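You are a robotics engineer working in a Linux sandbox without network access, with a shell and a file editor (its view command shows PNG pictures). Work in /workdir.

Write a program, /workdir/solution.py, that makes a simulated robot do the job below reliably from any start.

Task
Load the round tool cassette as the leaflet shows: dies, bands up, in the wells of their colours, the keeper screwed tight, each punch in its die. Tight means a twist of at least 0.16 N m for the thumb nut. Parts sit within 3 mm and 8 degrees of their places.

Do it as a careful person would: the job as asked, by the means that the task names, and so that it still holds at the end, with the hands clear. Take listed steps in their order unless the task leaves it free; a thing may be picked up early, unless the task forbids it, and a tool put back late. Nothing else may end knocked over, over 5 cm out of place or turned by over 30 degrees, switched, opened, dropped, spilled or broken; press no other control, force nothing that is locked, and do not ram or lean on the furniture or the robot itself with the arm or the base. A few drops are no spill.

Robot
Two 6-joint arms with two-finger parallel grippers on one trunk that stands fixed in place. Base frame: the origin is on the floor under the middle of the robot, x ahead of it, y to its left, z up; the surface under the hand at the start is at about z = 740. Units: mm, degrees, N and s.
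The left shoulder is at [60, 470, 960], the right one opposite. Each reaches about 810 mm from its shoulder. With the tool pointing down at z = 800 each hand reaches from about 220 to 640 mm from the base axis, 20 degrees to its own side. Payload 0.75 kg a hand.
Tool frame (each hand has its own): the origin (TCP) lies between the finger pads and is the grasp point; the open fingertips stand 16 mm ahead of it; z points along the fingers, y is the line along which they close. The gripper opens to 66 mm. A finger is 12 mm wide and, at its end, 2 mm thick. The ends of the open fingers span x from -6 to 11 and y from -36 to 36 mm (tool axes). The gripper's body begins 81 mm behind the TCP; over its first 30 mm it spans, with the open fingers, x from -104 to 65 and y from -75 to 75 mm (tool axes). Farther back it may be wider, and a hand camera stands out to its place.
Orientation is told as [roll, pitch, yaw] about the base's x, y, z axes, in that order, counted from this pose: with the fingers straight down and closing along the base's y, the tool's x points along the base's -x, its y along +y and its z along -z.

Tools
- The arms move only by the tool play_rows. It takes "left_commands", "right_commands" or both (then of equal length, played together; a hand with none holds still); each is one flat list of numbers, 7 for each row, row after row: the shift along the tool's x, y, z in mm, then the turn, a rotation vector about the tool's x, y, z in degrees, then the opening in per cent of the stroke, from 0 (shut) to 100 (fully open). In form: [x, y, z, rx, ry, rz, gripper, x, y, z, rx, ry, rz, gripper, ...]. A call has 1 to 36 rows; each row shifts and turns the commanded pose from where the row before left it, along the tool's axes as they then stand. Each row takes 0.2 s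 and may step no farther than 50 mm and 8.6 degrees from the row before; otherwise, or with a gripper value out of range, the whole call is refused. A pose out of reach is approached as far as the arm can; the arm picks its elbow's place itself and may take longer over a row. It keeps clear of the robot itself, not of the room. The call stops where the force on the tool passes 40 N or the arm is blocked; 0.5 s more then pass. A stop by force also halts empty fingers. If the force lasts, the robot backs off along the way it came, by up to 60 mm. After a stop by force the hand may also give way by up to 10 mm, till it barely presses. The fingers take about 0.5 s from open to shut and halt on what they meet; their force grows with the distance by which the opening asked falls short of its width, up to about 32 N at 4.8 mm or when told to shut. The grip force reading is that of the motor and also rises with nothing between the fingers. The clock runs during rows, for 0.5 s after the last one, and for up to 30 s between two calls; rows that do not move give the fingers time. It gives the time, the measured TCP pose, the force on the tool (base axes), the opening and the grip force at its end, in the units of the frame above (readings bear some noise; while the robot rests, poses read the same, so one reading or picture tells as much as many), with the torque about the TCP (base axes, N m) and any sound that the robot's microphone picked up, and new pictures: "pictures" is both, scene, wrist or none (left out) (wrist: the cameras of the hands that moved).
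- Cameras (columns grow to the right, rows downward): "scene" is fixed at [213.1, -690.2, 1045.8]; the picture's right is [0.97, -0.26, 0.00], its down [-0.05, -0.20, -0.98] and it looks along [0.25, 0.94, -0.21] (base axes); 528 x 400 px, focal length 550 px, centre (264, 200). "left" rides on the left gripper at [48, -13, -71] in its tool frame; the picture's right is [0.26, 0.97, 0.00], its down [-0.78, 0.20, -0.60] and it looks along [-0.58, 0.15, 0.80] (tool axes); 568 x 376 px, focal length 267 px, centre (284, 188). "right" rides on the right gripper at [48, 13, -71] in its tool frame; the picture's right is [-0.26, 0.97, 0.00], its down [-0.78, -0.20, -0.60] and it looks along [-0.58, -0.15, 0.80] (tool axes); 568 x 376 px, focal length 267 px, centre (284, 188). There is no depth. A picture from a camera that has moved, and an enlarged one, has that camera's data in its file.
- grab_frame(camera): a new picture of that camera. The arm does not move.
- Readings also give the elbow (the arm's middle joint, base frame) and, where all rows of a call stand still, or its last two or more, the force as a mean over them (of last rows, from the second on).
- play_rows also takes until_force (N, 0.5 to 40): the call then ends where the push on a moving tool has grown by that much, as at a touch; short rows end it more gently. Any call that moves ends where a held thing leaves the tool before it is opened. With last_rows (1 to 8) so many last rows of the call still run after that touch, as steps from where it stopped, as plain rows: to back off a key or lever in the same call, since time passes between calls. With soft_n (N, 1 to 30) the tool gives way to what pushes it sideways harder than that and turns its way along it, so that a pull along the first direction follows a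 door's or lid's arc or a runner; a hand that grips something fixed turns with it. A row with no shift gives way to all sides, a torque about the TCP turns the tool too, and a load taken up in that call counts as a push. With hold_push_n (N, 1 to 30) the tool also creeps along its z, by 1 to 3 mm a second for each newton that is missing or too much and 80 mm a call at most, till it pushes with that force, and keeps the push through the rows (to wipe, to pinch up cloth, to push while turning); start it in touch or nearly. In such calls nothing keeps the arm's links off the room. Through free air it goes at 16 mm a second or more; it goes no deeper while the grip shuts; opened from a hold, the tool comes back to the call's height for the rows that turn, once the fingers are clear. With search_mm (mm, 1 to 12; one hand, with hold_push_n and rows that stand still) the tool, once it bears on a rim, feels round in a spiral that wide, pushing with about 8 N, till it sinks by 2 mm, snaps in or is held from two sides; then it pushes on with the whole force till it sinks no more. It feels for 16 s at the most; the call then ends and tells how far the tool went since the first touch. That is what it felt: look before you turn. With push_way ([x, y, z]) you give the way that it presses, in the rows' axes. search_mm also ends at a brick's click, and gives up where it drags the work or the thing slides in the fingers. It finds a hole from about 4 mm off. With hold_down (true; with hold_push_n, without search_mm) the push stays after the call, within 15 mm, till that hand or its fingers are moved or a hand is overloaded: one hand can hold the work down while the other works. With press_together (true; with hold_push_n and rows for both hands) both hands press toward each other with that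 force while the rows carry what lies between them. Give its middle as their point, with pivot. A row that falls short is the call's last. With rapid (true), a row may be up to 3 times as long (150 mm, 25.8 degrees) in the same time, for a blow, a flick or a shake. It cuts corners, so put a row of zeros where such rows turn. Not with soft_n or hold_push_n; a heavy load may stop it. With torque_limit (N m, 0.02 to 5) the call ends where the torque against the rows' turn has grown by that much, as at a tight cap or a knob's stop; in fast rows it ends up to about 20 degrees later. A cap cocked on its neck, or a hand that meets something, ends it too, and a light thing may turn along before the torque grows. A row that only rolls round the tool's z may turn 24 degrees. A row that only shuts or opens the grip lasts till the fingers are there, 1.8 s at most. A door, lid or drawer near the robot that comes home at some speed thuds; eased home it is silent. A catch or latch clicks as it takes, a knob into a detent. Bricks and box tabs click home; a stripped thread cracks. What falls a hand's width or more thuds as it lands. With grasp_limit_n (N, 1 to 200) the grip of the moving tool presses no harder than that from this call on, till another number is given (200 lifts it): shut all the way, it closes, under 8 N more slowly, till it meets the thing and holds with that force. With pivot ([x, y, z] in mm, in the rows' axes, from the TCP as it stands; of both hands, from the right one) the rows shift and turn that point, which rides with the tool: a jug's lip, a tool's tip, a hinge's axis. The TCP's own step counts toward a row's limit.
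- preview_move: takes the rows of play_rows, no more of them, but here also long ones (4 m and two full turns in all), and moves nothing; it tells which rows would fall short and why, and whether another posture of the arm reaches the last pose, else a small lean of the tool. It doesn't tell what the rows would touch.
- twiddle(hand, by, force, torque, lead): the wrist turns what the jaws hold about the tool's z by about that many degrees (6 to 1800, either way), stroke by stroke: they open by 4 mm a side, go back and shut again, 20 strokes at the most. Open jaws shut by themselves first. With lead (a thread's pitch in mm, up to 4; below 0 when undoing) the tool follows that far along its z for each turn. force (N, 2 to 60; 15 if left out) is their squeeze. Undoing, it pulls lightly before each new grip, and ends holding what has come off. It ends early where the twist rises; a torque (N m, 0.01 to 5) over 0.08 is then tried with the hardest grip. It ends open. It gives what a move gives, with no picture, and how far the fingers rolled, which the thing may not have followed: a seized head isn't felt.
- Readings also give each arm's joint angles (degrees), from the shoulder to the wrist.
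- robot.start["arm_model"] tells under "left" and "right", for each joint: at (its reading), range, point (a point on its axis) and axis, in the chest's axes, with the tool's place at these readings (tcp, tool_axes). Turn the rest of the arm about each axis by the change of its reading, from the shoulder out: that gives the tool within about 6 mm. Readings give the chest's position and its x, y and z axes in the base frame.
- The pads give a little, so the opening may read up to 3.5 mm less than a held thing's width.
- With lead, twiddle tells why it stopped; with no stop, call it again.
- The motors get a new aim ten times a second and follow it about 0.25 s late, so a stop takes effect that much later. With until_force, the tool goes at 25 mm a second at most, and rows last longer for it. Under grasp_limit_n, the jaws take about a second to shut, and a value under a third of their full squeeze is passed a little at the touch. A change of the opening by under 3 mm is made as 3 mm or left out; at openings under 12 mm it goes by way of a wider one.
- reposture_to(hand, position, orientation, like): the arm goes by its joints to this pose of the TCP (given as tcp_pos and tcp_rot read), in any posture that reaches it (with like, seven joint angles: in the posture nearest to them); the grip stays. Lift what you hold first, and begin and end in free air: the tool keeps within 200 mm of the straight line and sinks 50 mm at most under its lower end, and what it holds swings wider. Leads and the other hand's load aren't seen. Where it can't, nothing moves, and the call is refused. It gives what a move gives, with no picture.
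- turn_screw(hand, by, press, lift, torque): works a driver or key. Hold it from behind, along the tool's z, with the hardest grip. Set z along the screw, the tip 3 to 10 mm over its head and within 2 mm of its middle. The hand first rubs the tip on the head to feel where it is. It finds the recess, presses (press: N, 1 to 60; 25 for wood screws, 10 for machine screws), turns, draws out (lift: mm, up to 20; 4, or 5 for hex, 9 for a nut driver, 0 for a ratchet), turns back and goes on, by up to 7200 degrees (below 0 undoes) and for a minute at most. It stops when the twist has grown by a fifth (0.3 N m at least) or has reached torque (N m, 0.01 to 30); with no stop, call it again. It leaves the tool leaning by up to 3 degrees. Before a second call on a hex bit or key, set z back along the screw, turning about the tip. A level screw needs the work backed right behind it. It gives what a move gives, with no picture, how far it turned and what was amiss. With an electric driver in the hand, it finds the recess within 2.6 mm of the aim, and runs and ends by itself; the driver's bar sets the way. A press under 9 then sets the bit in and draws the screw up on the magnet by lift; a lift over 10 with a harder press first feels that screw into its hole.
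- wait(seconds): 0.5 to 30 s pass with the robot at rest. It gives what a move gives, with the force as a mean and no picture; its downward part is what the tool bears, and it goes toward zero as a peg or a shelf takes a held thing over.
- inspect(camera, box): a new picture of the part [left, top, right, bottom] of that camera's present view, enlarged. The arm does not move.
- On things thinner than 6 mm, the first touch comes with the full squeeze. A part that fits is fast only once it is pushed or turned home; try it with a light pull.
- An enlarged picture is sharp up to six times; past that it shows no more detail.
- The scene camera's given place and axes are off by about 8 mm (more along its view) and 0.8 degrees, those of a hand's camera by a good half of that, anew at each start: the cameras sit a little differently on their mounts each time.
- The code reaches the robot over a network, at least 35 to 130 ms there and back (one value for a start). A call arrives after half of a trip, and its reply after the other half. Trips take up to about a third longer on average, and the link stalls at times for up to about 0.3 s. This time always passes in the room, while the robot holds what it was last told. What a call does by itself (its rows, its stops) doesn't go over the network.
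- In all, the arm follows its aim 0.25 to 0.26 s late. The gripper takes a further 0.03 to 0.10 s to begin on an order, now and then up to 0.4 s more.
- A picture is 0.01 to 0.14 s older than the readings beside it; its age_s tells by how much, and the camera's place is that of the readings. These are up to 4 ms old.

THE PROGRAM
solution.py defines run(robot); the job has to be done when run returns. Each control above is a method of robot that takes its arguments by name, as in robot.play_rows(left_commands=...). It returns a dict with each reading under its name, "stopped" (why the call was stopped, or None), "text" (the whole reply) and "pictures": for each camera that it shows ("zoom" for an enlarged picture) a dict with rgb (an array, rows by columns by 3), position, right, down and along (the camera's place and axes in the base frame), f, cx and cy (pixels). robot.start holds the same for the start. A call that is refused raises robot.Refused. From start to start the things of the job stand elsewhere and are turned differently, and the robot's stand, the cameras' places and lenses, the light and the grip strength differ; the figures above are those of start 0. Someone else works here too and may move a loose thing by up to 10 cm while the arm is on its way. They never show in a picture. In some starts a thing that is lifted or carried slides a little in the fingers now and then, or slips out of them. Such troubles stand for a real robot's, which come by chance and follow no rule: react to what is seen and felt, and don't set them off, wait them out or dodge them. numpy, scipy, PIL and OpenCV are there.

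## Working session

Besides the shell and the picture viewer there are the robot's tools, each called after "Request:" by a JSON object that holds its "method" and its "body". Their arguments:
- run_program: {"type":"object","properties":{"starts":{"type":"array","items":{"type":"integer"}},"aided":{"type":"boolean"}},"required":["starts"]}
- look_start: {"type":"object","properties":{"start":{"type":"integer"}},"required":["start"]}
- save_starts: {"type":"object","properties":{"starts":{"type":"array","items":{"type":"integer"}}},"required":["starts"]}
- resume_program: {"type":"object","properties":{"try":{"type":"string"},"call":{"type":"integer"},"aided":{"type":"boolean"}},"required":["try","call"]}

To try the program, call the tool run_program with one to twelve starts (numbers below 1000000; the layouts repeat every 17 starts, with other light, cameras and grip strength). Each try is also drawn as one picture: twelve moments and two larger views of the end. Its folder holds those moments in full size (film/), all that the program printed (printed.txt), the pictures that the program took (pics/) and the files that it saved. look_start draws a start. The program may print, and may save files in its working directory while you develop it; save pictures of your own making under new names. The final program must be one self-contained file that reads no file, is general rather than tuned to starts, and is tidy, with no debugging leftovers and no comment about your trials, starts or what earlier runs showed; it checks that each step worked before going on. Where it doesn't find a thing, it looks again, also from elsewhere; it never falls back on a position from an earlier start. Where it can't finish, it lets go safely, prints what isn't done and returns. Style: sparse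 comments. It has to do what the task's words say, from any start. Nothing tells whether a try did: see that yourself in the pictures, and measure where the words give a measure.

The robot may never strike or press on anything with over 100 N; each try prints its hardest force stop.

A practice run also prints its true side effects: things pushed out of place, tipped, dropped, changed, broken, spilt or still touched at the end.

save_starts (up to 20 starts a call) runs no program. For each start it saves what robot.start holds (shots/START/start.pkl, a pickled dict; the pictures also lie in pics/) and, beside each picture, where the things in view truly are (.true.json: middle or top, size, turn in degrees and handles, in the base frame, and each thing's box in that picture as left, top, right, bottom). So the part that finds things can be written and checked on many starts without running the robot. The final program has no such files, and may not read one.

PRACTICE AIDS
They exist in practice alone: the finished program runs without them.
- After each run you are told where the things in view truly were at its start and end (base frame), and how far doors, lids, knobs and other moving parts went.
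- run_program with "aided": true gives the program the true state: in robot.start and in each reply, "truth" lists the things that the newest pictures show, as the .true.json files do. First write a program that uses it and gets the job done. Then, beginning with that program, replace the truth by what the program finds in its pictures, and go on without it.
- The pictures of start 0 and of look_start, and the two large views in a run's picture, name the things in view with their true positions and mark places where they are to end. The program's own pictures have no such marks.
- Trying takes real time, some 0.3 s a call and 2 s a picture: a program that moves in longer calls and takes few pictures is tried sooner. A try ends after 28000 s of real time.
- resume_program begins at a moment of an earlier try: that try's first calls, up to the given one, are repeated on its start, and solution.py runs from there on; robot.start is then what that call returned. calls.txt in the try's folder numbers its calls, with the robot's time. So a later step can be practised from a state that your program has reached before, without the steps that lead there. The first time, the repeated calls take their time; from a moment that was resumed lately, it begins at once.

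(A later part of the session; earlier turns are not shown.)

```bash
cd /workdir && cat src/g_find.py src/f_bench.py
```

```text
# ---------------------------------------------------------------- finding the parts

class Finder:
    """Looks over the table for the parts whose places are not known."""

    # a part's coloured patch: its height, how far off its middle may lie, its least and greatest size
    PATCHES = {'die': (19, 22, 8, 900), 'punch': (52, 14, 8, 600), 'nut': (13, 12, 60, 1400), 'stand': (18, 45, 1500, 2e4)}

    def __init__(self, bench):
        self.bench = bench

    def lost(self):
        return [part for part in self.bench.parts if part.state == 'lost']

    def ways(self, part):
        """The ways in which the part may lie: (yaw, pitch)."""
        if part.kind in ('base', 'stand', 'keeper'):
            return [(yaw, 0) for yaw in range(0, int(part.period), 10)]
        return [(0, 0), (0, 180)] + [(yaw, 90) for yaw in range(0, 360, 12)]

    def cues(self, view, part):
        """Pixels at which the part may show, the point of the part that they would be, and how nearly."""
        if part.kind == 'keeper' or (part.kind == 'base' and self.bench.keeper.state == 'seated'):
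            x, y = np.meshgrid(np.arange(200, 700, 50.0), np.arange(-400, 480, 50.0))
            points = np.c_[x.ravel(), y.ravel(), np.full(x.size, TABLE)]
            if part.kind == 'base':
                points = points[np.linalg.norm((points - part.last)[:, :2], axis=1) < 140]
            uv = view.project(points)
            return [(pixel, np.zeros(3), 30) for pixel in uv[view.inside(uv, -10)]]
        if part.kind == 'base':
            return [(pixel, WELL_RING * heading(angle) + BASE_TOP * EZ, 24)
                    for colour, angle in WELLS.items() for pixel in view.patches(colour, 60, 2500)]
        height, reach, *sizes = self.PATCHES[part.kind]
        pixels = view.patches(part.colour or {'nut': 'brass', 'stand': 'wood'}[part.kind], *sizes)
        clear = self.bench.sight(view, part).open_to(apply(inv(view.T), view.on_level(pixels, TABLE + 12)))
        return [(pixel, height * EZ, reach) for pixel in pixels[clear]]

    def free(self, view, part, at):
        """Whether the part could stand at this place, and near enough to be made out."""
        blocks = [block[:6] + (2 * TABLE,) for p in self.bench.parts if p.state == 'loose' and p is not part
                  for block in p.blocks()]
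        return (170 < at[0] < 720 and -450 < at[1] < 520 and norm((at - view.T[:3, 3])[:2]) < 340
                and clearance(np.eye(4), at[None] * (1, 1, 0) + TABLE * EZ, blocks, 1e4)[0] > -1
                and self.credible(view, part, at))

    def credible(self, view, part, at):
        """False for a drawing on the leaflet, and for a place where the part could not be taken."""
        if part.doubted and norm((at - part.last)[:2]) < 35:
            return False
        base = self.bench.base
        over_base = base.state != 'lost' and norm((at - base.middle)[:2]) < base.radius + 10
        return at[0] < LEAFLET + 10 or over_base or view.on_mat(at, min(part.radius, 50))

    def distinct(self, view, part, C, share):
        """Whether this share of a small part is in view, and its colour shows where it should."""
        if part.radius > 40:
            return True
        edges = Edges(view, part.shape, C, 5)
        if len(edges.X) < share * len(part.shape.outline(inv(C)[:3, 3])[0]):
            return False
        within = edges.uv + 0.9 * view.f / C[2, 3] * edges.normal
        shows = has_colour(view.colours(within), part.colour or 'brass')[edges.tinted]
        log('distinct', part.name, shows.sum(), len(shows))
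        return shows.sum() > 0.18 * len(shows) + 2

    def guesses(self, view, part, cue, shape, ways):
        """How well the part matches at the cue in each way: (score, place, yaw, pitch), the best first."""
        (pixel, point, reach), found = cue, []
        for yaw, pitch in ways:
            T = pose(rot(EZ * yaw), TABLE * EZ) @ part.rest(pitch)
            level = apply(T, point)
            T = shifted(T, view.on_level(pixel, level[2]) - level)
            if self.free(view, part, apply(T, point * EZ)):
                C, score = slide(view, shape, inv(view.T) @ T, reach)
                middle = apply(T, point)
                at = T[:3, 3] + view.on_level(view.pixel(apply(C, point)), middle[2]) - middle
                found.append((score, at, yaw, pitch))
        return sorted(found, key=lambda guess: -guess[0])

    def confirm(self, arm, part, point, reach, at):
        """Take a close picture of a likely place and fit the part in each way that it may lie."""
        bench = self.bench
        view = arm.look(at, part.radius + part.height * (0.9 if part.kind == 'punch' else 0.4) + 10 + norm(point[:2]))
        guesses = self.guesses(view, part, (view.project(at), point, reach), bench.shape_of(part), self.ways(part))
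        tried = [g for pitch in (0, 90, 180) for g in [g for g in guesses if g[3] == pitch][:2] if g[0] > 0.6 * guesses[0][0]]
        fits = []
        for _, place, yaw, pitch in tried:
            part.put(place, yaw, pitch, 20.0, 10.0 if pitch == 90 or not part.colour else 60.0)
            fit = bench.match(view, part, 5.0)
            fits.append((fit[2] - 0.1 * (pitch != 0), fit, bench.belief[part.name], pitch))
        if fits:
            score, fit, place, pitch = max(fits, key=lambda fit: fit[0])
            log('confirm', part.name, [(round(float(f[1][2]), 2), f[3]) for f in fits], place)
            part.put(place, place[3], pitch, 20.0, 15.0)
            if score > 0.5 and self.distinct(view, part, fit[0], 0.72) and bench.accept(view, part, *fit):
                return
            dump(view, bench.shape_of(part), fit[0])
        part.state = 'lost'

    def rummage(self, arm, part, at):
        """Fit a part that has fallen and may lean or lie on something, in any way at all, near this point."""
        bench = self.bench
        view = bench.sight(arm.look(at, part.radius + part.height + 12), part)
        if part is bench.keeper:
            shape, point, step, steepest = keeper_shape(holes=False), 10 * EZ, 12, 40
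        else:
            shape, point, step, steepest = part.shape, self.PATCHES[part.kind][0] * EZ, 13 if part.kind == 'punch' else 20, 181
        tilts = [tilt * heading(a) for tilt in range(0, steepest, step)
                 for a in np.linspace(0, 360, 1 + int(360 * math.sin(math.radians(tilt)) / step), endpoint=False)]
        starts = [pose(rot(tilt), view.on_level(view.project(at), TABLE + level) - rot(tilt) @ point)
                  for tilt in tilts for level in (25, 60)]
        ranked = sorted((slide(view, shape, inv(view.T) @ T, 24) for T in starts), key=lambda fit: -fit[1])
        freedom, fits = np.diag(np.square([8, 8, 8, 10, 10, 5])), []
        for C, _ in ranked[:12]:
            C = refine(view, shape, C, C, freedom, 2.5)[0]
            C = spin(view, part.shape, C, part.period) if part.period else C
            fits.append(refine(view, part.shape, C, C, freedom, 1.0))
        C, _, score = max(fits, key=lambda fit: fit[2])
        lowest = apply(view.T @ C, part.skin())[:, 2].min() - TABLE
        rests = clearance(view.T @ C, part.skin(), bench.blocks(), 1e4).min() < 7
        log('rummage', part.name, round(score, 2), untwist(view.T @ C), round(lowest, 1), rests)
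        dump(view, part.shape, C)
        if (score > 0.52 and lowest > -4 and rests and self.distinct(view, part, C, 0.3)
                and self.credible(view, part, apply(view.T @ C, part.height / 2 * EZ))):
            bench.judge(part, view.T @ C)

    def fallen(self, view, part, likely):
        """Points at which a part may show that has gone from its last place."""
        bench = self.bench
        if part.last is None or part not in bench.loading or bench.base.state == 'lost':
            return []
        if part is bench.keeper:
            pixels = [view.project(bench.base.T[:3, 3] + 45 * EZ), view.project(np.r_[part.last[:2], TABLE + 30]), *likely]
        else:
            known = [p for p in bench.parts if p.state == 'loose' and p is not bench.base]
            pixels = [pixel for pixel in view.patches(part.colour or 'brass', 25, 2500)
                      if all(norm(view.on_level(pixel, p.middle[2]) - p.middle) > p.size for p in known)]
        points = [view.on_level(pixel, TABLE + 40) for pixel in pixels if view.inside(pixel, 25)]
        near = [at for at in points if norm((at - view.T[:3, 3])[:2]) < 240 and norm((at - part.last)[:2]) < 200
                and at[0] < bench.wall + 40]
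        return sorted(near, key=lambda at: norm(at - part.last))[:3]

    def scan(self, view, thorough):
        bench, arm = self.bench, view.arm
        for part in self.lost():
            view = arm.own(view)
            shape, ways = bench.shape_of(part), self.ways(part)
            if part is bench.keeper:
                shape, ways = keeper_shape(holes=False), ways[:1]
            ranked = [(*best[0], cue) for cue in self.cues(view, part)
                      for best in [self.guesses(view, part, cue, shape, ways)] if best]
            likely = []
            for score, place, yaw, pitch, (_, point, reach) in sorted(ranked, key=lambda guess: -guess[0]):
                at = place + rot(EZ * yaw) @ part.rest(pitch)[:3, :3] @ point
                if score > 0.36 and all(norm(place - other[0]) > 20 for other in likely):
                    likely.append((place, point, reach, view.project(at), at[2]))
            for _, point, reach, pixel, level in likely[:3]:
                if part.state == 'lost':
                    self.confirm(arm, part, point, reach, view.on_level(pixel, level))
            for at in self.fallen(arm.own(view), part, [entry[3] for entry in likely[:3]]):
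                if thorough and part.state == 'lost':
                    self.rummage(arm, part, at)

    def viewpoints(self):
        """A hand, poses for it of which the first that it reaches will do, and whether to look for askew parts too."""
        left, right = self.bench.arms
        lasts = [part.last for part in self.lost() if part.last is not None]
        for thorough, last in itertools.product((False, True), lasts):
            arm = min(self.bench.arms, key=lambda a: norm(a.chain.shoulder - last) + 150 * (a.load is not None))
            outward = bearing(last - arm.chain.shoulder)
            for turn, aside in ((0, 0), (45, 40), (-45, 40), (0, -90)):
                at = np.r_[last[:2], TABLE + 20] + aside * heading(outward + 2 * turn)
                axes = [hand_axes(outward + turn * k, lean) for lean in range(0, 41, 10) for k in (1, 0.4)]
                yield arm, [pose(R, at - R @ (-25, 0, 165)) for R in axes], thorough
        for shift in (0, 110, -110):
            rows = [(250 + abs(shift) / 3, 0), (380 - abs(shift) / 3, 5), (470, 15 + abs(shift) / 10)]
            for arm, y, order in ((left, 220 + shift, rows), (right, -130 - shift, rows[::-1])):
                for x, lean in order:
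                    yield arm, [pose(hand_axes(0, lean + more), (x, y, TABLE + 210)) for more in (0, 10, 20, 30)], True

    def survey(self, wanted):
        """Look from one place after another, first where lost parts were last, till the wanted ones are found."""
        for arm, poses, thorough in self.viewpoints():
            if all(part.state != 'lost' for part in wanted):
                return
            T = next((T for T in poses if arm.reaches(T)), None)
            if T is not None:
                arm.opening = arm.opening if arm.load else arm.STROKE
                self.bench.travel(arm, T)
                self.scan(arm.look(), thorough)


# ---------------------------------------------------------------- seeing and moving

class Bench:
    """The two arms, the parts, and the ways to look at them and to move among them."""

    def __init__(self, robot):
        self.robot, self.belief = robot, Belief()
        self.arms = [Arm(robot, side, self.belief) for side in ('left', 'right')]
        part = lambda *args: Part(self.belief, *args)
        self.base, self.stand = part('base', base_shape()), part('stand', stand_shape())
        self.keeper, self.nut = part('keeper', keeper_shape()), part('nut', nut_shape())
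        self.dies = {c: part('die', die_shape(c), c) for c in WELLS}
        self.punches = {c: part('punch', punch_shape(c), c) for c in ('yellow', 'red', 'blue')}
        self.loading = [*self.dies.values(), self.keeper, self.nut, *self.punches.values()]
        self.parts = [self.base, self.stand, *self.loading]
        self.wall = LEAFLET

    def seat(self, part, turn=None):
        """The part's place in the frame of the base."""
        at = WELL_RING * heading(WELLS[part.colour]) if part.colour else np.zeros(3)
        return pose(rot(EZ * (part.turn if turn is None else turn)), at + part.seat_z * EZ)

    def where(self, part):
        return self.base.T @ self.seat(part) if part.state == 'seated' else part.T

    def summit(self):
        """How high the base stands with all that sits in it."""
        return max([STUD_TOP] + [part.seat_z + part.height for part in self.loading if part.state == 'seated'])

    def shape_of(self, part):
        """The base is seen together with what sits in it."""
        if part is not self.base:
            return part.shape
        shape = base_shape()
        for p in self.loading:
            if p.state == 'seated':
                shape.add(keeper_shape(holes=False) if p is self.keeper else p.shape, self.seat(p))
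        return shape

    def blocks(self, *without):
        return [block for part in self.parts if part.state not in ('lost', 'held') and part not in without
                for block in part.blocks(self.where(part))]

    def sight(self, view, part):
        """Tell the view which known things may hide this part."""
        arm = view.arm
        others = [p for p in self.parts if p is not part
                  and (p.state in ('loose', 'askew') or (p.state == 'seated' and part is not self.base))]
        view.blockers = [(inv(arm.eye()), finger) for finger in finger_hulls(arm.gap)]
        view.blockers += [(inv(view.T) @ self.where(p), p.shape) for p in others]
        if arm.load and arm.load is not part:
            view.blockers.append((inv(arm.eye()) @ arm.grasp, arm.load.shape))
        return view

    def find_camera(self, arm, view):
        """Where the camera sits on the hand, from how it sees the fingers."""
        model = lambda errors: inv(arm.eye(errors))
        prior, cov = self.belief.predict([arm.side], model)
        reach = 3 * math.sqrt(cov[0, 0] + cov[1, 1]) + 1
        C, info, score = locate(view, fingers_shape(arm.gap), prior, cov, reach, 4 * cov + 0.03 * np.eye(6))
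        if score > 0.4:
            self.belief.update([arm.side], model, C, noise_of(info, C))
        log('camera', arm.side, round(score, 2), self.belief[arm.side][6:12])

    def in_camera(self, arm, part):
        model = lambda errors, place: inv(arm.tool(errors=errors) @ arm.eye(errors)) @ part.model(place)
        return [arm.side, part.name], model

    def match(self, view, part, reach):
        """Fit the part near where it is expected: its pose, the information and the score of the fit."""
        names, model = self.in_camera(view.arm, part)
        prior, cov = self.belief.predict(names, model)
        shape, freedom = self.shape_of(part), 4 * cov + np.diag(np.square([5, 5, 3, 0.7, 0.7, 4]))
        C, info, score = locate(self.sight(view, part), shape, prior, cov, reach, freedom)
        if not part.period or part.pitch or part.kind == 'punch':
            return C, info, score
        doubt = math.sqrt(cov[5, 5])
        T = spin(view, shape, C, min(part.period, 30 + 5 * doubt))
        turned = refine(view, shape, T, T, freedom, 0.8)
        if doubt > 25:
            self.belief.x[self.belief.slots[part.name][3]] += untwist(inv(prior) @ turned[0])[5]
        return turned if doubt > 25 or turned[2] > score + (0.02 if doubt > 3 else 0.06) else (C, info, score)

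    def accept(self, view, part, C, info, score):
        """Tell the filter about a good fit. A part that has moved must not upset what is known of the arm."""
        names, model = self.in_camera(view.arm, part)
        prior, cov = self.belief.predict(names, model)
        miss, odd = untwist(inv(C) @ prior), surprise(prior, cov, C, info)
        log('fit', part.name, part.pitch, round(score, 2), 'miss', miss, 'surprise', round(odd, 1))
        dump(view, self.shape_of(part), C)
        if score < 0.42:
            return False
        if odd > 4.5:
            self.belief.loosen(part.name, [norm(miss[:3]), norm(miss[:3]), 0, norm(miss[3:])])
            odd = surprise(*self.belief.predict(names, model), C, info)
        if odd > 9:
            return False
        self.belief.update(names, model, C, noise_of(info, C) * max(1, odd / 3.5) ** 2)
        return True

    def observe(self, arm, part, slack=5.0):
        """Look closely at the part where it should be. Gives the view if it is there."""
        cov = self.belief.predict(*self.in_camera(arm, part))[1]
        reach = min(3 * math.sqrt(np.linalg.eigvalsh(cov[:3, :3])[-1]) + slack, 45.0)
        view = arm.look(part.middle, part.size + reach)
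        return arm.own(view) if self.accept(view, part, *self.match(view, part, reach)) else None

    def fit_tilted(self, view, part, prior, about, cov, tilts):
        """Fit a part that may have tipped about the pose `about` (its own frame)."""
        best = locate(view, part.shape, prior, cov, 6.0, cov)
        if best[2] < 0.55:
            starts = [slide(view, part.shape, prior @ about @ pose(rot(tilt)) @ inv(about), 14)[0] for tilt in tilts]
            other = max((refine(view, part.shape, T, T, 9 * cov, 2.0) for T in starts), key=lambda fit: fit[2])
            best = other if other[2] > best[2] + 0.04 else best
        dump(view, part.shape, best[0])
        return best[0], best[2]

    def judge(self, part, T):
        """Note a part that was seen at T as seated or as askew."""
        off = untwist(inv(self.base.T @ self.seat(part)) @ T)
        turn = wrap(off[5], part.period) if part.period else 0.0
        fits = norm(off[:2]) < 2.8 and abs(off[2]) < (1.8 if part is self.nut else 2.5) and norm(off[3:5]) < 5
        log('judge', part.name, off, fits)
        if fits and part is self.dies['yellow']:
            part.turn += turn
        level = unit(np.cross(T[:3, 2], EZ)) if not part.period and abs(T[2, 2]) < 0.99 else T[:3, 1]
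        part.state, part.askew = 'seated' if fits else 'askew', pose(swing(T[:3, 1], level) @ T[:3, :3], T[:3, 3])

    def check(self, view, part):
        """Measure how a part that is seated or askew really sits. It is lost if it isn't there."""
        prior = self.where(part)
        cov = np.diag(np.square([0.7, 0.7, 2.5, 1.5, 1.5, 5] if part.state == 'seated' else [2, 2, 3, 4, 4, 5]))
        tilts = [0 * EZ] + [14 * heading(a) for a in range(0, 360, 60)]
        about = pose(None, part.height / 2 * EZ)
        C, score = self.fit_tilted(self.sight(view, part), part, inv(view.T) @ prior, about, cov, tilts)
        log('check', part.name, round(score, 2), untwist(inv(prior) @ view.T @ C))
        if score < 0.4:
            part.lose(prior[:3, 3])
            raise Blocked(f'the {part.name} is not seen where it was left')
        self.judge(part, view.T @ C)

    def weigh_up(self, arm):
        """Measure how the held part sits in the fingers. False if it can't be made out."""
        part = arm.load
        view = self.sight(arm.look(apply(arm.tool() @ arm.grasp, part.height / 2 * EZ), part.size + 9), part)
        about = pose(arm.grasp[:3, :3].T, apply(inv(arm.grasp), part.pad))
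        ways = np.array([untwist(about @ twist(0.01 * way) @ inv(about)) / 0.01 for way in np.diag([3, 0.6, 3, 1, 6, 1])])
        cov = ways.T @ ways + np.diag([0, 0, 0, 0, 0, 4.0])
        C, score = self.fit_tilted(view, part, inv(arm.eye()) @ arm.grasp, about, cov, [EY * a for a in range(-32, 33, 8)])
        log('held', part.name, round(score, 2), untwist(inv(inv(arm.eye()) @ arm.grasp) @ C), 'gap', arm.gap)
        if score > 0.42:
            arm.grasp = arm.eye() @ C
        return score > 0.42

    def find_flats(self, arm):
        """Measure how the hexagon tip of the held punch is turned."""
        view = self.sight(arm.look(apply(arm.tool() @ arm.grasp, 8 * EZ), 17), arm.load)
        shape, prior = hexagon_tip_shape(), inv(arm.eye()) @ arm.grasp
        C = spin(view, shape, prior, 60)
        C, _, score = refine(view, shape, C, C, np.diag(np.square([0.4, 0.4, 0.6, 0.05, 0.05, 6])), 0.8)
        log('flats', round(score, 2), untwist(inv(prior) @ C))
        dump(view, shape, C)
        if score > 0.3:
            arm.grasp = arm.grasp @ pose(rot(EZ * wrap(untwist(inv(prior) @ C)[5], 60)))

    def park(self, arm):
        home = pose(hand_axes(-25 * arm.sign, 0), (270, 440 * arm.sign, 1090))
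        if norm((arm.tool() - home)[:3, 3]) > 50:
            self.fly(arm, home)

    def travel(self, arm, goal):
        self.park(next(other for other in self.arms if other is not arm))
        self.fly(arm, goal)

    def fly(self, arm, goal):
        """Rise clear, swing over by the joints and come down to the goal."""
        skin = np.vstack([hand_skin(arm.gap), apply(arm.grasp, arm.load.skin())]) if arm.load else hand_skin(arm.gap)
        blocks, now, best = self.blocks(), arm.tool(), None
        least = 72 - min((skin @ T[2, :3]).min() for T in (now, goal))
        for level in [0] * (norm((goal - now)[:2, 3]) < 60) + [least + more for more in (0, 25, 60, 110, 170)]:
            ends = []
            for T in (now, goal):
                rise = max(TABLE + level - T[2, 3], 0)
                inward = unit((arm.chain.shoulder - T[:3, 3]) * (1, 1, 0))
                tops = [shifted(T, rise * EZ + k * rise * inward) for k in (0, 0.15, 0.4, 0.8)]
                ends.append(next((top for top in tops if arm.joints(top)[2] > min(22, arm.joints(T)[2] - 0.1)), tops[-1]))
            path = arm.sweep(np.array([arm.q] + [arm.joints(T) for T in (*ends, goal)]))
            poses = np.array([now] + [arm.tool(q) for q in path])
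            gaps = clearance(poses, skin, blocks, self.wall).min(1)
            wanted = [gap - 3 + 0.2 * np.linalg.norm(poses[:, :3, 3] - T[:3, 3], axis=1)
                      for gap, T in ((gaps[0], now), (gaps[-1], goal))]
            room = (gaps - np.minimum(np.minimum(*wanted), 22)).min()
            if best is None or room > best[0]:
                best = room, path
            if room >= 0:
                break
        log('travel', arm.side, goal[:3, 3], 'level', round(level), 'room', round(best[0], 1), 'rows', len(best[1]))
        arm.follow(best[1], rest=2)
```

```bash
cd /workdir && cat src/d_parts.py src/b_arm.py; cat lg.py; ls runs | tail -20
```

```text
# ---------------------------------------------------------------- the parts

WELLS = {'red': 90.0, 'yellow': 210.0, 'blue': 330.0}
WELL_RING, BASE_TOP, POST_TOP, STUD_TOP = 33.0, 18.0, 46.0, 58.0
TIP_LENGTH = 16.0
TIP_WIDTH = {'red': 14.0, 'yellow': 13.0, 'blue': 7.0}


def base_shape():
    s = Shape()
    s.solid(59.9, 0, BASE_TOP - 0.8)
    s.solid(7.5, BASE_TOP, POST_TOP - 0.8)
    s.solid(3.7, POST_TOP, STUD_TOP - 0.8)
    for colour, angle in WELLS.items():
        at = WELL_RING * heading(angle)
        s.circle(22.4, BASE_TOP, colour, 1, at)
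        s.circle(18.43, BASE_TOP, colour, -1, at)
    s.circle(59.2, BASE_TOP, weight=0.5)
    s.circle(3.0, STUD_TOP, weight=0.5)
    return s


def die_shape(colour):
    s = Shape()
    s.solid(17.0, 1.0, 25.0)
    s.circle(17.05, 15.0, colour, 1)
    s.circle(17.05, 23.1, colour, -1)
    s.circle(16.0, 26.0)
    s.circle(17.0, 25.0, weight=0.5)
    s.circle(17.0, 1.0, weight=0.5)
    s.circle(16.0, 0.0)
    if colour == 'yellow':
        s.hexagon(15.4, 26.0)
    else:
        s.circle(TIP_WIDTH[colour] / 2 + 1.22, 26.0)
    s.flank(17.05, 15.0, 23.0, colour)
    s.flank(17.0, 1.0, 15.0, weight=0.5)
    return s


def punch_shape(colour):
    s = Shape()
    r = TIP_WIDTH[colour] / 2
    s.solid(9.0, TIP_LENGTH + 0.4, 61.0)
    s.solid(r, 0.3, TIP_LENGTH + 0.4)
    s.circle(9.05, 46.0, colour, 1)
    s.circle(9.05, 58.1, colour, -1)
    s.circle(8.0, 62.0)
    s.circle(9.0, 61.0, weight=0.5)
    s.circle(9.0, TIP_LENGTH + 0.4)
    s.flank(9.05, 46.0, 58.0, colour)
    s.flank(9.0, TIP_LENGTH, 46.0)
    if colour != 'yellow':
        s.circle(r, 0.3)
        s.flank(r, 0.5, TIP_LENGTH)
    return s


def hexagon_tip_shape():
    s = Shape()
    s.solids = punch_shape('yellow').solids
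    s.hexagon(TIP_WIDTH['yellow'], 0.0)
    for angle in range(0, 360, 60):
        corner = heading(angle) * TIP_WIDTH['yellow'] / math.sqrt(3)
        s.line(corner, corner + TIP_LENGTH * EZ)
    return s


def keeper_shape(holes=True):
    s = Shape()
    s.solid(49.0, 0.5, 4.3, bores=[(WELL_RING * heading(angle)[:2], 10.0) for angle in WELLS.values()])
    s.solid(13.0, 4.3, 16.3)
    s.circle(48.4, 5.0, weight=0.5)
    s.circle(49.0, 4.3)
    s.circle(49.0, 0.5, weight=0.5)
    s.circle(12.3, 17.0)
    s.circle(13.0, 5.0, weight=0.5)
    s.flank(13.0, 5.0, 16.0)
    if holes:
        s.hexagon(15.8, 17.0)
        for angle in WELLS.values():
            s.circle(11.1, 5.0, at=WELL_RING * heading(angle))
    return s


def nut_shape():
    s = Shape()
    s.solid(15.0, 6.0, 15.3)
    s.solid(8.0, 0.3, 6.0)
    s.circle(15.25, 6.0, 'brass', weight=0.5)
    s.circle(14.37, 16.0)
    s.circle(5.28, 16.0)
    s.circle(8.0, 0.3)
    s.flank(15.25, 6.0, 15.0, 'brass')
    return s


def stand_shape():
    s = Shape()
    for x in range(-48, 49, 24):
        s.solid(25.0, 0.0, 23.0, (x, 0))
    top = [(73, -28, 24), (73, 28, 24), (-73, 28, 24), (-73, -28, 24)]
    for a, b in zip(top, top[1:] + top[:1]):
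        s.line(a, b, 'brass')
    for x, r in ((-45, 7.7), (0, 8.2), (45, 4.2)):
        s.circle(r, 24.0, 'dark', at=(x, 0), weight=0.5)
    return s


def finger_corners(gap, grow=0.0):
    """Corners of both fingers in the tool frame, level by level from the tip."""
    levels = [(15.2, -1.3, 8.5, 0.0, 1.8), (-7.0, -8.5, 13.0, 1.8, 11.8), (-24.0, -15.0, 19.0, 3.5, 21.0),
              (-47.0, -27.0, 28.0, 5.5, 29.0), (-62.0, -22.0, 22.0, 6.0, 29.0)]
    return [np.array([[(x, side * (gap / 2 + y), z + grow) for x in (back - grow, front + grow)
                       for y in (inner - grow, outer + grow)] for z, back, front, inner, outer in levels])
            for side in (1, -1)]


def finger_hulls(gap):
    return [Hull(corners.reshape(-1, 3)) for corners in finger_corners(gap, 0.8)]


def fingers_shape(gap):
    s = Shape()
    rim = np.array([(12.8, 11.58, -7.0), (8.45, 1.62, 15.04), (8.45, 0.03, 15.04),
                    (-1.25, -0.13, 14.68), (-14.05, 3.44, -21.0)]) + gap / 2 * EY
    for points in (rim, (rim * (1, -1, 1))[::-1]):
            s.line(a, b, 'dark')
    return s


# ---------------------------------------------------------------- the arms

def turns(axis, deg):
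    """Rotations about the y (1) or z (2) axis, for an array of angles."""
    a = np.radians(deg)
    R = np.zeros(np.shape(a) + (3, 3))
    i, j = (axis + 1) % 3, (axis + 2) % 3
    R[..., axis, axis] = 1
    R[..., i, i] = R[..., j, j] = np.cos(a)
    R[..., j, i], R[..., i, j] = np.sin(a), -np.sin(a)
    return R


class Chain:
    """Waist, shoulder, elbow, forearm roll, wrist pitch and wrist roll of one arm."""

    def __init__(self, model, chest):
        point, tcp = apply(chest, model['point']), apply(chest, model['tcp'])
        self.shoulder, upper = point[1], point[3] - point[1]
        self.upper, self.fore, self.hand = norm(upper), norm(point[5] - point[3]), norm(tcp - point[5])
        bend = math.degrees(math.acos(upper[2] / self.upper)) - model['at'][1]
        limits = np.delete(model['range'], 2, axis=0) + np.array([0, bend, -bend, 0, 0, 0])[:, None]
        self.low = np.maximum(limits[:, 0] + 6, [-110, -60, 20, -100, 15, -180])
        self.high = np.minimum(limits[:, 1] - [6, 2, 6, 6, 6, 6], [110, 90, 140, 100, 120, 180])

    def forward(self, q):
        q = np.moveaxis(np.asarray(q, float), -1, 0)
        waist = turns(2, q[0])
        fore = waist @ turns(1, q[1] + q[2])
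        T = np.zeros(q.shape[1:] + (4, 4))
        T[..., :3, :3] = fore @ turns(2, q[3]) @ turns(1, q[4]) @ turns(2, q[5])
        T[..., :3, 3] = (self.shoulder + self.upper * (waist @ turns(1, q[1]))[..., 2]
                         + self.fore * fore[..., 2] + self.hand * T[..., :3, 2])
        T[..., 3, 3] = 1
        return T

    def inverse(self, T):
        """Joint angles; a pose out of reach gives a straight elbow."""
        w = np.moveaxis(T[..., :3, 3] - self.hand * T[..., :3, 2] - self.shoulder, -1, 0)
        cos = ((w ** 2).sum(0) - self.upper ** 2 - self.fore ** 2) / (2 * self.upper * self.fore)
        elbow = np.arccos(np.clip(cos, -1, 1))
        shoulder = np.arctan2(np.hypot(w[0], w[1]), w[2]) - np.arctan2(
            self.fore * np.sin(elbow), self.upper + self.fore * np.cos(elbow))
        waist = np.arctan2(w[1], w[0])
        fore = turns(2, np.degrees(waist)) @ turns(1, np.degrees(shoulder + elbow))
        M = np.swapaxes(fore, -1, -2) @ T[..., :3, :3]
        return np.degrees(np.stack([waist, shoulder, elbow, np.arctan2(M[..., 1, 2], M[..., 0, 2]),
                                    np.arccos(np.clip(M[..., 2, 2], -1, 1)),
                                    np.arctan2(M[..., 2, 1], -M[..., 2, 0])], -1))

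    def room(self, q):
        """Degrees left to the nearest joint limit."""
        return np.minimum(q - self.low, self.high - q).min(-1)

    def jacobian(self, q, point=(0, 0, 0)):
        T = self.forward(q + np.vstack([np.zeros(6), 0.01 * np.eye(6)]))
        p = T[:, :3, :3] @ np.asarray(point, float) + T[:, :3, 3]
        return np.c_[p[1:] - p[0], rotvec(T[1:, :3, :3] @ T[0, :3, :3].T)].T / 0.01


class Belief:
    """One Kalman filter for the errors of both arms and the places of the parts."""

    def __init__(self):
        self.x, self.P, self.slots = np.zeros(0), np.zeros((0, 0)), {}

    def reset(self, name, value, sigma):
        if name not in self.slots:
            self.slots[name] = np.arange(len(value)) + len(self.x)
            self.x, self.P = np.pad(self.x, (0, len(value))), np.pad(self.P, (0, len(value)))
        i = self.slots[name]
        self.x[i], self.P[i], self.P[:, i] = value, 0, 0
        self.loosen(name, sigma)

    def loosen(self, name, sigma):
        i = self.slots[name]
        self.P[i, i] += np.square(sigma)

    def __getitem__(self, name):
        return self.x[self.slots[name]]

    def linearise(self, names, model, x):
        """The pose that `model` predicts from the state x, and its slopes as twists."""
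        split = lambda y: [y[self.slots[name]] for name in names]
        T, J = model(*split(x)), np.zeros((6, len(x)))
        for i in np.concatenate([self.slots[name] for name in names]):
            y = x.copy()
            y[i] += 0.01
            J[:, i] = untwist(inv(T) @ model(*split(y))) / 0.01
        return T, J

    def predict(self, names, model):
        T, J = self.linearise(names, model, self.x)
        return T, J @ self.P @ J.T

    def update(self, names, model, seen, noise):
        x = self.x
        for _ in range(3):
            T, J = self.linearise(names, model, x)
            gain = self.P @ J.T @ np.linalg.inv(J @ self.P @ J.T + noise)
            x = self.x + gain @ (J @ (x - self.x) - untwist(inv(seen) @ T))
        self.x, self.P = x, self.P - gain @ J @ self.P
        self.P = (self.P + self.P.T) / 2


def between(A, B):
    """Poses from A (left out) to B, no farther apart than a row may step."""
    step = untwist(inv(A) @ B)
    n = math.ceil(max(norm(step[:3]) / 49.5, norm(step[3:]) / 8.5, 1e-6))
    return [blend(A, B, (i + 1) / n) for i in range(n)]


class Blocked(Exception):
    """A step could not be done as planned."""


class Arm:
    """Moves one hand to true poses, making up for the joints' offsets, friction and sag."""

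    STROKE = 66.0
    FRICTION = np.array([0.14, 1.1, 0.38, 0.15, 0.2, 0.12])
    # joint offsets, camera mount, shift of the whole arm, bending of the joints under their load
    ERRORS = np.r_[[2, 1.5, 1.5, 3, 3, 3], [4, 4, 5, 0.4, 0.4, 0.5], [2, 2, 4], [0, 0.04, 0.06, 0.1, 0.1, 0]]

    def __init__(self, robot, side, belief):
        self.robot, self.side, self.belief = robot, side, belief
        self.sign = 1 if side == 'left' else -1
        start = robot.start
        self.chain = Chain(start['arm_model'][side], pose(np.array(start['chest axes']).T, start['chest position']))
        belief.reset(side, 0 * self.ERRORS, self.ERRORS)
        self.note(start)
        camera = View(start['pictures'][side]).T
        self.mount = pose(self.read[:3, :3].T @ camera[:3, :3], (48.0, -12.6 * self.sign, -71.1))
        self.camera_shift = (self.read @ self.mount - camera)[:3, 3]
        self.gains = white_balance(View(start['pictures'][side]))
        self.opening, self.load, self.grasp, self.span = self.STROKE, None, None, 0.0
        self.play = np.c_[np.zeros(6), self.FRICTION]
        self.play_cov = np.array([np.diag([0.0, (0.03 + 0.12 * f) ** 2]) for f in self.FRICTION])
        self.lose_aim()

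    def note(self, reply):
        get = lambda name: reply[self.side + '_' + name]
        self.read = pose(Rotation.from_euler('xyz', get('tcp_rot'), degrees=True).as_matrix() @ DOWN, get('tcp_pos'))
        self.q, self.gap, self.reply = self.chain.inverse(self.read), get('finger_gap'), reply

    def lose_aim(self):
        """After the robot has steered by itself, the commanded pose is only known roughly."""
        self.aim = self.read.copy()
        self.play[:, 0] = 0
        self.play_cov[:, 0, 0] = 1.0
        self.play_cov[:, 0, 1] = self.play_cov[:, 1, 0] = 0

    def offsets(self, q, errors):
        lever = (self.chain.forward(q + 0.01 * np.eye(6))[:, 2, 3] - self.chain.forward(q)[2, 3]) / 0.01
        return errors[:6] + errors[15:] * lever

    def tool(self, q=None, errors=None):
        q = self.q if q is None else q
        errors = self.belief[self.side] if errors is None else errors
        return shifted(self.chain.forward(q + self.offsets(q, errors)), errors[12:15])

    def eye(self, errors=None):
        errors = self.belief[self.side] if errors is None else errors
        return self.mount @ twist(errors[6:12])

    def joints(self, T):
        """The readings at which the tool truly stands at T (one pose or many)."""
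        errors = self.belief[self.side]
        T = np.array(T)
        T[..., :3, 3] -= errors[12:15]
        q = self.chain.inverse(T)
        return q - (self.offsets(q - errors[:6], errors) if q.ndim == 1 else errors[:6])

    def reaches(self, T):
        q = self.joints(T)
        return (self.chain.room(q) >= 0) & (q[..., 2] + self.belief[self.side][2] > 12)

    def send(self, aims, **options):
        for first in range(0, len(aims), 36):
            rows = []
            for T in aims[first:first + 36]:
                rows += [*untwist(inv(self.aim) @ T), 100 * self.opening / self.STROKE]
                self.aim = T
            self.note(self.robot.play_rows(**{self.side + '_commands': [float(v) for v in rows]}, **options))
            if self.reply['stopped'] or 'out of reach' in self.reply['text']:
                self.lose_aim()
                raise Blocked(f"{self.side} hand: {self.reply['stopped'] or 'out of reach'}")

    def follow(self, path, rest=1, learn=True, **options):
        """Play a path of joint readings, each joint's command leading it by its friction."""
        start, lead = self.q, self.chain.inverse(self.aim) - self.q
        aims, way, mark = [self.aim], np.zeros(6), start
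        for q in path:
            moving = np.abs(q - mark) > 0.04
            way, mark = np.where(moving, np.sign(q - mark), way), np.where(moving, q, mark)
            lead = np.where(way != 0, self.play[:, 0] + way * self.play[:, 1], lead)
            aims += between(aims[-1], self.chain.forward(q + lead))
        self.send(aims[1:] + aims[-1:] * rest, **options)
        travel = np.abs(self.q - start)
        self.belief.loosen(self.side, np.r_[0.004 * np.sqrt(travel + travel[:3].sum()), np.zeros(15)])
        self.play_cov[:, 0, 0] += 0.03 ** 2 + (0.008 * norm(travel[:5]) + 0.002 * travel[5]) ** 2
        for j in np.flatnonzero(way) if learn else ():
            if travel[j] > 0.08 or way[j] * (path[-1][j] - self.q[j]) > 0.06:
                h, P = np.array([1.0, way[j]]), self.play_cov[j]
                gain = P @ h / (h @ P @ h + 0.08 ** 2)
                self.play[j] += gain * np.clip(path[-1][j] + lead[j] - self.q[j] - h @ self.play[j], -3, 3)
                P -= np.outer(gain, h @ P)
        self.play[:, 1] = np.clip(self.play[:, 1], 0.5 * self.FRICTION, 2 * self.FRICTION)

    def straight(self, start, goal, step=25.0):
        """A path along a straight line that slows down towards its end."""
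        d = untwist(inv(start) @ goal)
        n = math.ceil(1.5 * max(norm(d[:3]) / step, norm(d[3:]) / 7, 0.1))
        return [self.joints(blend(start, goal, math.sin(math.pi / 2 * (k + 1) / n))) for k in range(n)]

    def sweep(self, corners):
        """A path through these joint readings that starts and ends gently."""
        fine = np.vstack([np.linspace(a, b, 20, endpoint=False) for a, b in zip(corners, corners[1:])] + [corners[-1]])
        T = self.chain.forward(fine)
        shift = np.linalg.norm(np.diff(T[:, :3, 3], axis=0), axis=1)
        turn = np.linalg.norm(rotvec(T[1:, :3, :3] @ np.swapaxes(T[:-1, :3, :3], 1, 2)), axis=1)
        rows = np.r_[0, np.cumsum(np.maximum(np.maximum(shift / 40, turn / 7.8), 1e-6))]
        speed = np.r_[0.4, np.ones(max(math.ceil(rows[-1] - 1.2), 0)), 0.6, 0.2]
        at = np.cumsum(speed) / speed.sum() * rows[-1]
        return list(np.array([np.interp(at, rows, joint) for joint in fine.T]).T)

    def line(self, goal, step=25.0, **options):
        self.follow(self.straight(self.tool(), goal, step), **options)

    def corner(self, first, goal, step=25.0):
        self.follow(self.straight(self.tool(), first, step) + self.straight(first, goal))

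    def settle(self, goal, point, within, tries=5):
        """Nudge the joints till `point` of the tool stands over its place; its height matters little."""
        weight = np.array([3, 3, 0.4, 1.5, 1.5, 1.0])
        for left in range(tries, -1, -1):
            now = self.tool()
            miss = np.r_[apply(goal, point) - apply(now, point), rotvec(goal[:3, :3] @ now[:3, :3].T)]
            if not left or (norm(miss[:2]) < within and abs(miss[2]) < 2.5 and norm(miss[3:]) < 1.2):
                return norm(miss[:2])
            A = np.vstack([weight[:, None] * self.chain.jacobian(self.q, point), np.diag([1, 4, 2, 1, 1, 1])])
            self.follow([self.q + np.linalg.lstsq(A, np.r_[weight * miss, np.zeros(6)], rcond=None)[0]])

    def relax(self):
        """Stop pressing on whatever the hand touches, but do not turn the wrist back."""
        q = np.r_[(self.q + self.play[:, 0])[:5], self.chain.inverse(self.aim)[5]]
        self.send(between(self.aim, self.chain.forward(q)))

    def roll(self, to, step=23.9, **options):
        """Turn the wrist alone. False if the torque stopped it."""
        by = to - self.chain.inverse(self.aim)[5]
        n = math.ceil(abs(by) / step + 1e-6)
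        try:
            self.send([self.aim @ pose(rot(EZ * by * min(k, n) / n)) for k in range(1, n + 2)], **options)
        except Blocked:
            if 'torque' not in (self.reply['stopped'] or ''):
                raise
        return not self.reply['stopped']

    def twist(self):
        """The torque against the wrist's roll, the joint's own friction included."""
        return -np.dot(self.reply[self.side + '_torque'], self.read[:3, 2])

    def fingers(self, opening, **options):
        self.opening = min(opening, self.STROKE)
        self.send([self.aim] * 2, **options)

    def look(self, at=None, radius=0.0):
        """A picture from the hand; with `at`, an enlarged one of that ball."""
        if at is None:
            picture = self.robot.grab_frame(camera=self.side)['pictures'][self.side]
        else:
            wide = View(self.robot.start['pictures'][self.side])
            wide.T = self.tool() @ self.eye()
            ring = at + radius * np.array([wide.T[:3, :2] @ heading(a)[:2] for a in range(0, 360, 45)])
            uv = wide.project(ring)
            low, high = np.clip(uv.min(0), 0, wide.size - 40), np.clip(uv.max(0), 40, wide.size)
            box = [float(v) for v in (*low, *np.maximum(high, low + 20))]
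            picture = self.robot.inspect(camera=self.side, box=box)['pictures']['zoom']
        return self.own(View(picture, self.gains))

    def own(self, view):
        """Give a picture from this hand its true camera pose."""
        if view.arm is None:
            view.arm, self.q = self, self.chain.inverse(shifted(view.T, self.camera_shift) @ inv(self.mount))
        view.T = self.tool() @ self.eye()
        return view


import sys,glob,re
pat=sys.argv[2] if len(sys.argv)>2 else 'TROUBLE|plan|check|tighten|tow|flats|lowered'
for d in sorted(glob.glob(f'/workdir/runs/{sys.argv[1]}*'),key=lambda d:int(d.split('start')[1])):
    print('==',d.split('/')[-1])
    for l in open(d+'/log.txt'):
        n=int(re.match(r'\[(\d+)',l)[1]) if l.startswith('[') else 0
        if len(sys.argv)>4 and not int(sys.argv[3])<=n<=int(sys.argv[4]): continue
        if re.search(pat,l) and 'state saved' not in l: print(re.sub(r' +',' ',l.rstrip()).replace('[ ','[')[:170])
034_start1010
034_start1011
035_start10
036_start10
037_start14
037_start22
037_start31
037_start5
038_start10
038_start1000
038_start1011
038_start104
038_start208
038_start300
038_start302
038_start304
038_start306
038_start311
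038_start315
038_start321
```

```bash
cd /workdir && python3 lg.py 038_start321 'TROUBLE|plan|held|state|tell|down|lowered' 150 260 | head -60; echo; python3 lg.py 038_start311 'TROUBLE|plan|down' | head -40
```

```text
== 038_start321
[156 188s] plan blue die left cost 0.0 lean 0 yaw -17 open 56.0 rest None
[164 198s] held blue die 0.73 [-0.1 -0.86 0.09 0.32 0. -0.03] gap 33.7
[164 198s] TRUTH blue die [448.0, 298.0, 798.0] -103.0 0 | believed held 0 [0. 0. 13.] 0
[167 201s] held blue die 0.76 [-0.17 0.1 -0.01 0.01 -0.03 -0.01] gap 33.7
[170 203s] held blue die 0.77 [-0. -0.04 0.02 -0.03 0. -0.01] gap 33.7
[172 207s] lowered 4.0 [0.1 -0.01 5.48] [1.5, -4.0, 3.4]
[173 208s] lowered -0.5 [0.04 0.14 0.48] [0.3, -4.2, 3.6]
[177 211s] plan keeper right cost 0.5 lean 5 yaw 8 open 48.0 rest None
[189 230s] held keeper 0.69 [0.15 -2.84 -0.61 -0.13 -0.31 0.33] gap 25.2
[189 230s] TRUTH keeper [380.0, -255.0, 787.0] 128.0 1 | believed held 0 [0. 0. 8.5] 0
[189 230s] TROUBLE there is no way to set the keeper down
[192 234s] held keeper 0.69 [0.01 -0.01 0.02 -0.03 0.03 -0.1 ] gap 25.2
[192 234s] TRUTH keeper [378.0, -256.0, 854.0] 127.0 1 | believed held 0 [0. 0. 8.5] 0
[192 234s] TROUBLE there is no way to set the keeper down
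[194 236s] held keeper 0.7 [0.01 0. 0.01 -0.01 -0.01 -0.01] gap 25.2
[194 236s] TRUTH keeper [378.0, -256.0, 855.0] 128.0 0 | believed held 0 [0. 0. 8.5] 0
[194 236s] TROUBLE there is no way to set the keeper down
[196 237s] held keeper 0.7 [-0.01 0.01 0.02 -0.1 0.04 -0.02] gap 25.2
[196 237s] TRUTH keeper [379.0, -255.0, 856.0] 128.0 0 | believed held 0 [0. 0. 8.5] 0
[196 237s] TROUBLE there is no way to set the keeper down
[198 239s] held keeper 0.7 [0.01 -0. -0.01 0.09 -0.02 0.01] gap 25.2
[198 239s] TRUTH keeper [379.0, -255.0, 857.0] 128.0 0 | believed held 0 [0. 0. 8.5] 0
[198 239s] TROUBLE there is no way to set the keeper down
[200 241s] held keeper 0.7 [-0. -0.01 0. -0.01 0. -0.02] gap 25.2
[200 241s] TRUTH keeper [379.0, -255.0, 857.0] 128.0 0 | believed held 0 [0. 0. 8.5] 0
[200 241s] TROUBLE there is no way to set the keeper down
[202 243s] held keeper 0.69 [-0. 0.03 0.01 -0.05 0.03 -0.01] gap 25.2
[202 243s] TRUTH keeper [379.0, -254.0, 858.0] 128.0 0 | believed held 0 [0. 0. 8.5] 0
[202 243s] TROUBLE there is no way to set the keeper down
[204 245s] held keeper 0.7 [-0. -0.02 -0. 0.05 -0.01 -0.01] gap 25.2
[204 245s] TRUTH keeper [380.0, -254.0, 858.0] 128.0 0 | believed held 0 [0. 0. 8.5] 0
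[204 245s] TROUBLE there is no way to set the keeper down
[206 246s] held keeper 0.7 [0. 0.02 -0.01 -0.02 -0.01 0.03] gap 25.2
[206 246s] TRUTH keeper [379.0, -255.0, 859.0] 128.0 0 | believed held 0 [0. 0. 8.5] 0
[206 246s] TROUBLE there is no way to set the keeper down
[208 248s] held keeper 0.7 [-0.01 -0.02 0.01 -0.03 0.01 -0.03] gap 25.2
[208 248s] TRUTH keeper [379.0, -254.0, 859.0] 128.0 0 | believed held 0 [0. 0. 8.5] 0
[208 248s] TROUBLE there is no way to set the keeper down
[210 250s] held keeper 0.7 [-0. 0. -0. -0.04 0. 0. ] gap 25.2
[210 250s] TRUTH keeper [380.0, -254.0, 860.0] 128.0 0 | believed held 0 [0. 0. 8.5] 0
[210 250s] TROUBLE there is no way to set the keeper down
[212 252s] held keeper 0.7 [-0. 0. 0.01 -0.01 0.01 -0. ] gap 25.2
[212 252s] TRUTH keeper [380.0, -254.0, 860.0] 128.0 0 | believed held 0 [0. 0. 8.5] 0
[212 252s] TROUBLE there is no way to set the keeper down
[214 254s] held keeper 0.7 [-0. 0. 0. -0.02 0.01 -0.01] gap 25.2
[214 254s] TRUTH keeper [380.0, -254.0, 860.0] 128.0 0 | believed held 0 [0. 0. 8.5] 0
[214 254s] TROUBLE there is no way to set the keeper down
[216 256s] held keeper 0.71 [0. -0.01 -0.01 0.05 -0.02 0. ] gap 25.2
[216 256s] TRUTH keeper [380.0, -254.0, 861.0] 128.0 0 | believed held 0 [0. 0. 8.5] 0
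[216 256s] TROUBLE there is no way to set the keeper down
[218 257s] held keeper 0.7 [-0. 0. 0.01 -0.02 0. 0. ] gap 25.2
[218 257s] TRUTH keeper [380.0, -254.0, 861.0] 128.0 0 | believed held 0 [0. 0. 8.5] 0
[218 257s] TROUBLE there is no way to set the keeper down
[220 259s] held keeper 0.69 [0.01 -0.01 -0.01 0.03 0.01 -0.01] gap 25.2
[220 259s] TRUTH keeper [381.0, -254.0, 861.0] 128.0 0 | believed held 0 [0. 0. 8.5] 0
[220 259s] TROUBLE there is no way to set the keeper down
[222 261s] held keeper 0.7 [-0. 0. 0. -0.01 -0.02 0.01] gap 25.2
[222 261s] TRUTH keeper [381.0, -253.0, 862.0] 128.0 0 | believed held 0 [0. 0. 8.5] 0
[222 261s] TROUBLE there is no way to set the keeper down

== 038_start311
[32 30s] plan red die left cost 2.6 lean 15 yaw -80 open 56.0 rest None
[38 41s] TROUBLE the red die is not where it was
[47 55s] plan red die left cost 2.9 lean 20 yaw -112 open 56.0 rest None
[68 81s] plan yellow die left cost 2.0 lean 20 yaw -43 open 56.0 rest None
[92 112s] plan blue die right cost 2.5 lean 25 yaw 62 open 56.0 rest None
[118 148s] plan keeper right cost 6.4 lean 0 yaw 42 open 48.0 rest (array([390., -120., 740.]), 0)
[132 167s] down [4.56 0.93 0.12 0.42 -0.82 -0.01]
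[136 171s] plan keeper right cost 6.4 lean 0 yaw 50 open 48.0 rest (array([390., -120., 740.]), 0)
[148 186s] down [1.04 0.48 -0.04 -0. -0.18 -0.06]
[152 190s] plan keeper right cost 6.4 lean 0 yaw 50 open 48.0 rest (array([390., -120., 740.]), 0)
[164 205s] down [0.92 0.48 0.22 -0.01 -0.08 0.03]
[168 209s] plan keeper right cost 6.4 lean 0 yaw 50 open 48.0 rest (array([390., -120., 740.]), 0)
[180 224s] down [0.73 0.83 2.16 -0. -0.13 0.06]
[184 228s] plan keeper right cost 6.4 lean 0 yaw 49 open 48.0 rest (array([390., -120., 740.]), 0)
[196 243s] down [-2.09 -0.3 0.12 -0.25 0.43 0.41]
[200 247s] plan keeper right cost 6.4 lean 0 yaw 50 open 48.0 rest (array([390., -120., 740.]), 0)
[212 262s] down [0.5 0.74 0.12 0.2 -0.08 0.08]
[216 266s] plan keeper right cost 6.4 lean 0 yaw 49 open 48.0 rest (array([390., -120., 740.]), 0)
[228 281s] down [-0.59 0.74 -0.03 0.07 0.3 0. ]
[232 285s] plan keeper right cost 6.4 lean 0 yaw 50 open 48.0 rest (array([390., -120., 740.]), 0)
[244 301s] down [0.62 -0.45 0.15 0.05 -0.12 0.02]
[248 305s] plan keeper right cost 6.4 lean 0 yaw 50 open 48.0 rest (array([390., -120., 740.]), 0)
[260 320s] down [1.71 0.55 0.31 0.14 -0.4 0.09]
[264 324s] plan keeper right cost 6.4 lean 0 yaw 50 open 48.0 rest (array([390., -120., 740.]), 0)
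[276 339s] down [1.6 0.13 -0.02 0.11 -0.01 0.01]
[280 343s] plan keeper right cost 6.4 lean 0 yaw 50 open 48.0 rest (array([390., -120., 740.]), 0)
[292 358s] down [0.5 0.69 0.11 0.04 -0.21 0.16]
[296 362s] plan keeper right cost 6.4 lean 0 yaw 50 open 48.0 rest (array([390., -120., 740.]), 0)
[308 378s] down [1.08 0.04 0.09 -0. 0.07 -0.11]
[312 382s] plan keeper right cost 6.4 lean 0 yaw 50 open 48.0 rest (array([390., -120., 740.]), 0)
[324 397s] down [0.19 0.05 0.05 0.03 -0.04 -0.13]
[328 401s] plan keeper right cost 6.4 lean 0 yaw 50 open 48.0 rest (array([390., -120., 740.]), 0)
[341 417s] down [0.38 -0.45 0.04 0.03 0.04 0.2 ]
[345 421s] plan keeper right cost 6.4 lean 0 yaw 50 open 48.0 rest (array([390., -120., 740.]), 0)
[357 436s] down [1.2 0.95 0.23 0.18 -0.08 0.13]
[361 440s] plan keeper right cost 6.4 lean 0 yaw 50 open 48.0 rest (array([390., -120., 740.]), 0)
[373 456s] down [1.77 -1.11 0.09 -0.09 -0.36 0.27]
[377 460s] plan keeper right cost 6.4 lean 0 yaw 51 open 48.0 rest (array([390., -120., 740.]), 0)
[389 475s] down [1.32 0.67 0.21 -0.04 -0.22 0.17]
```

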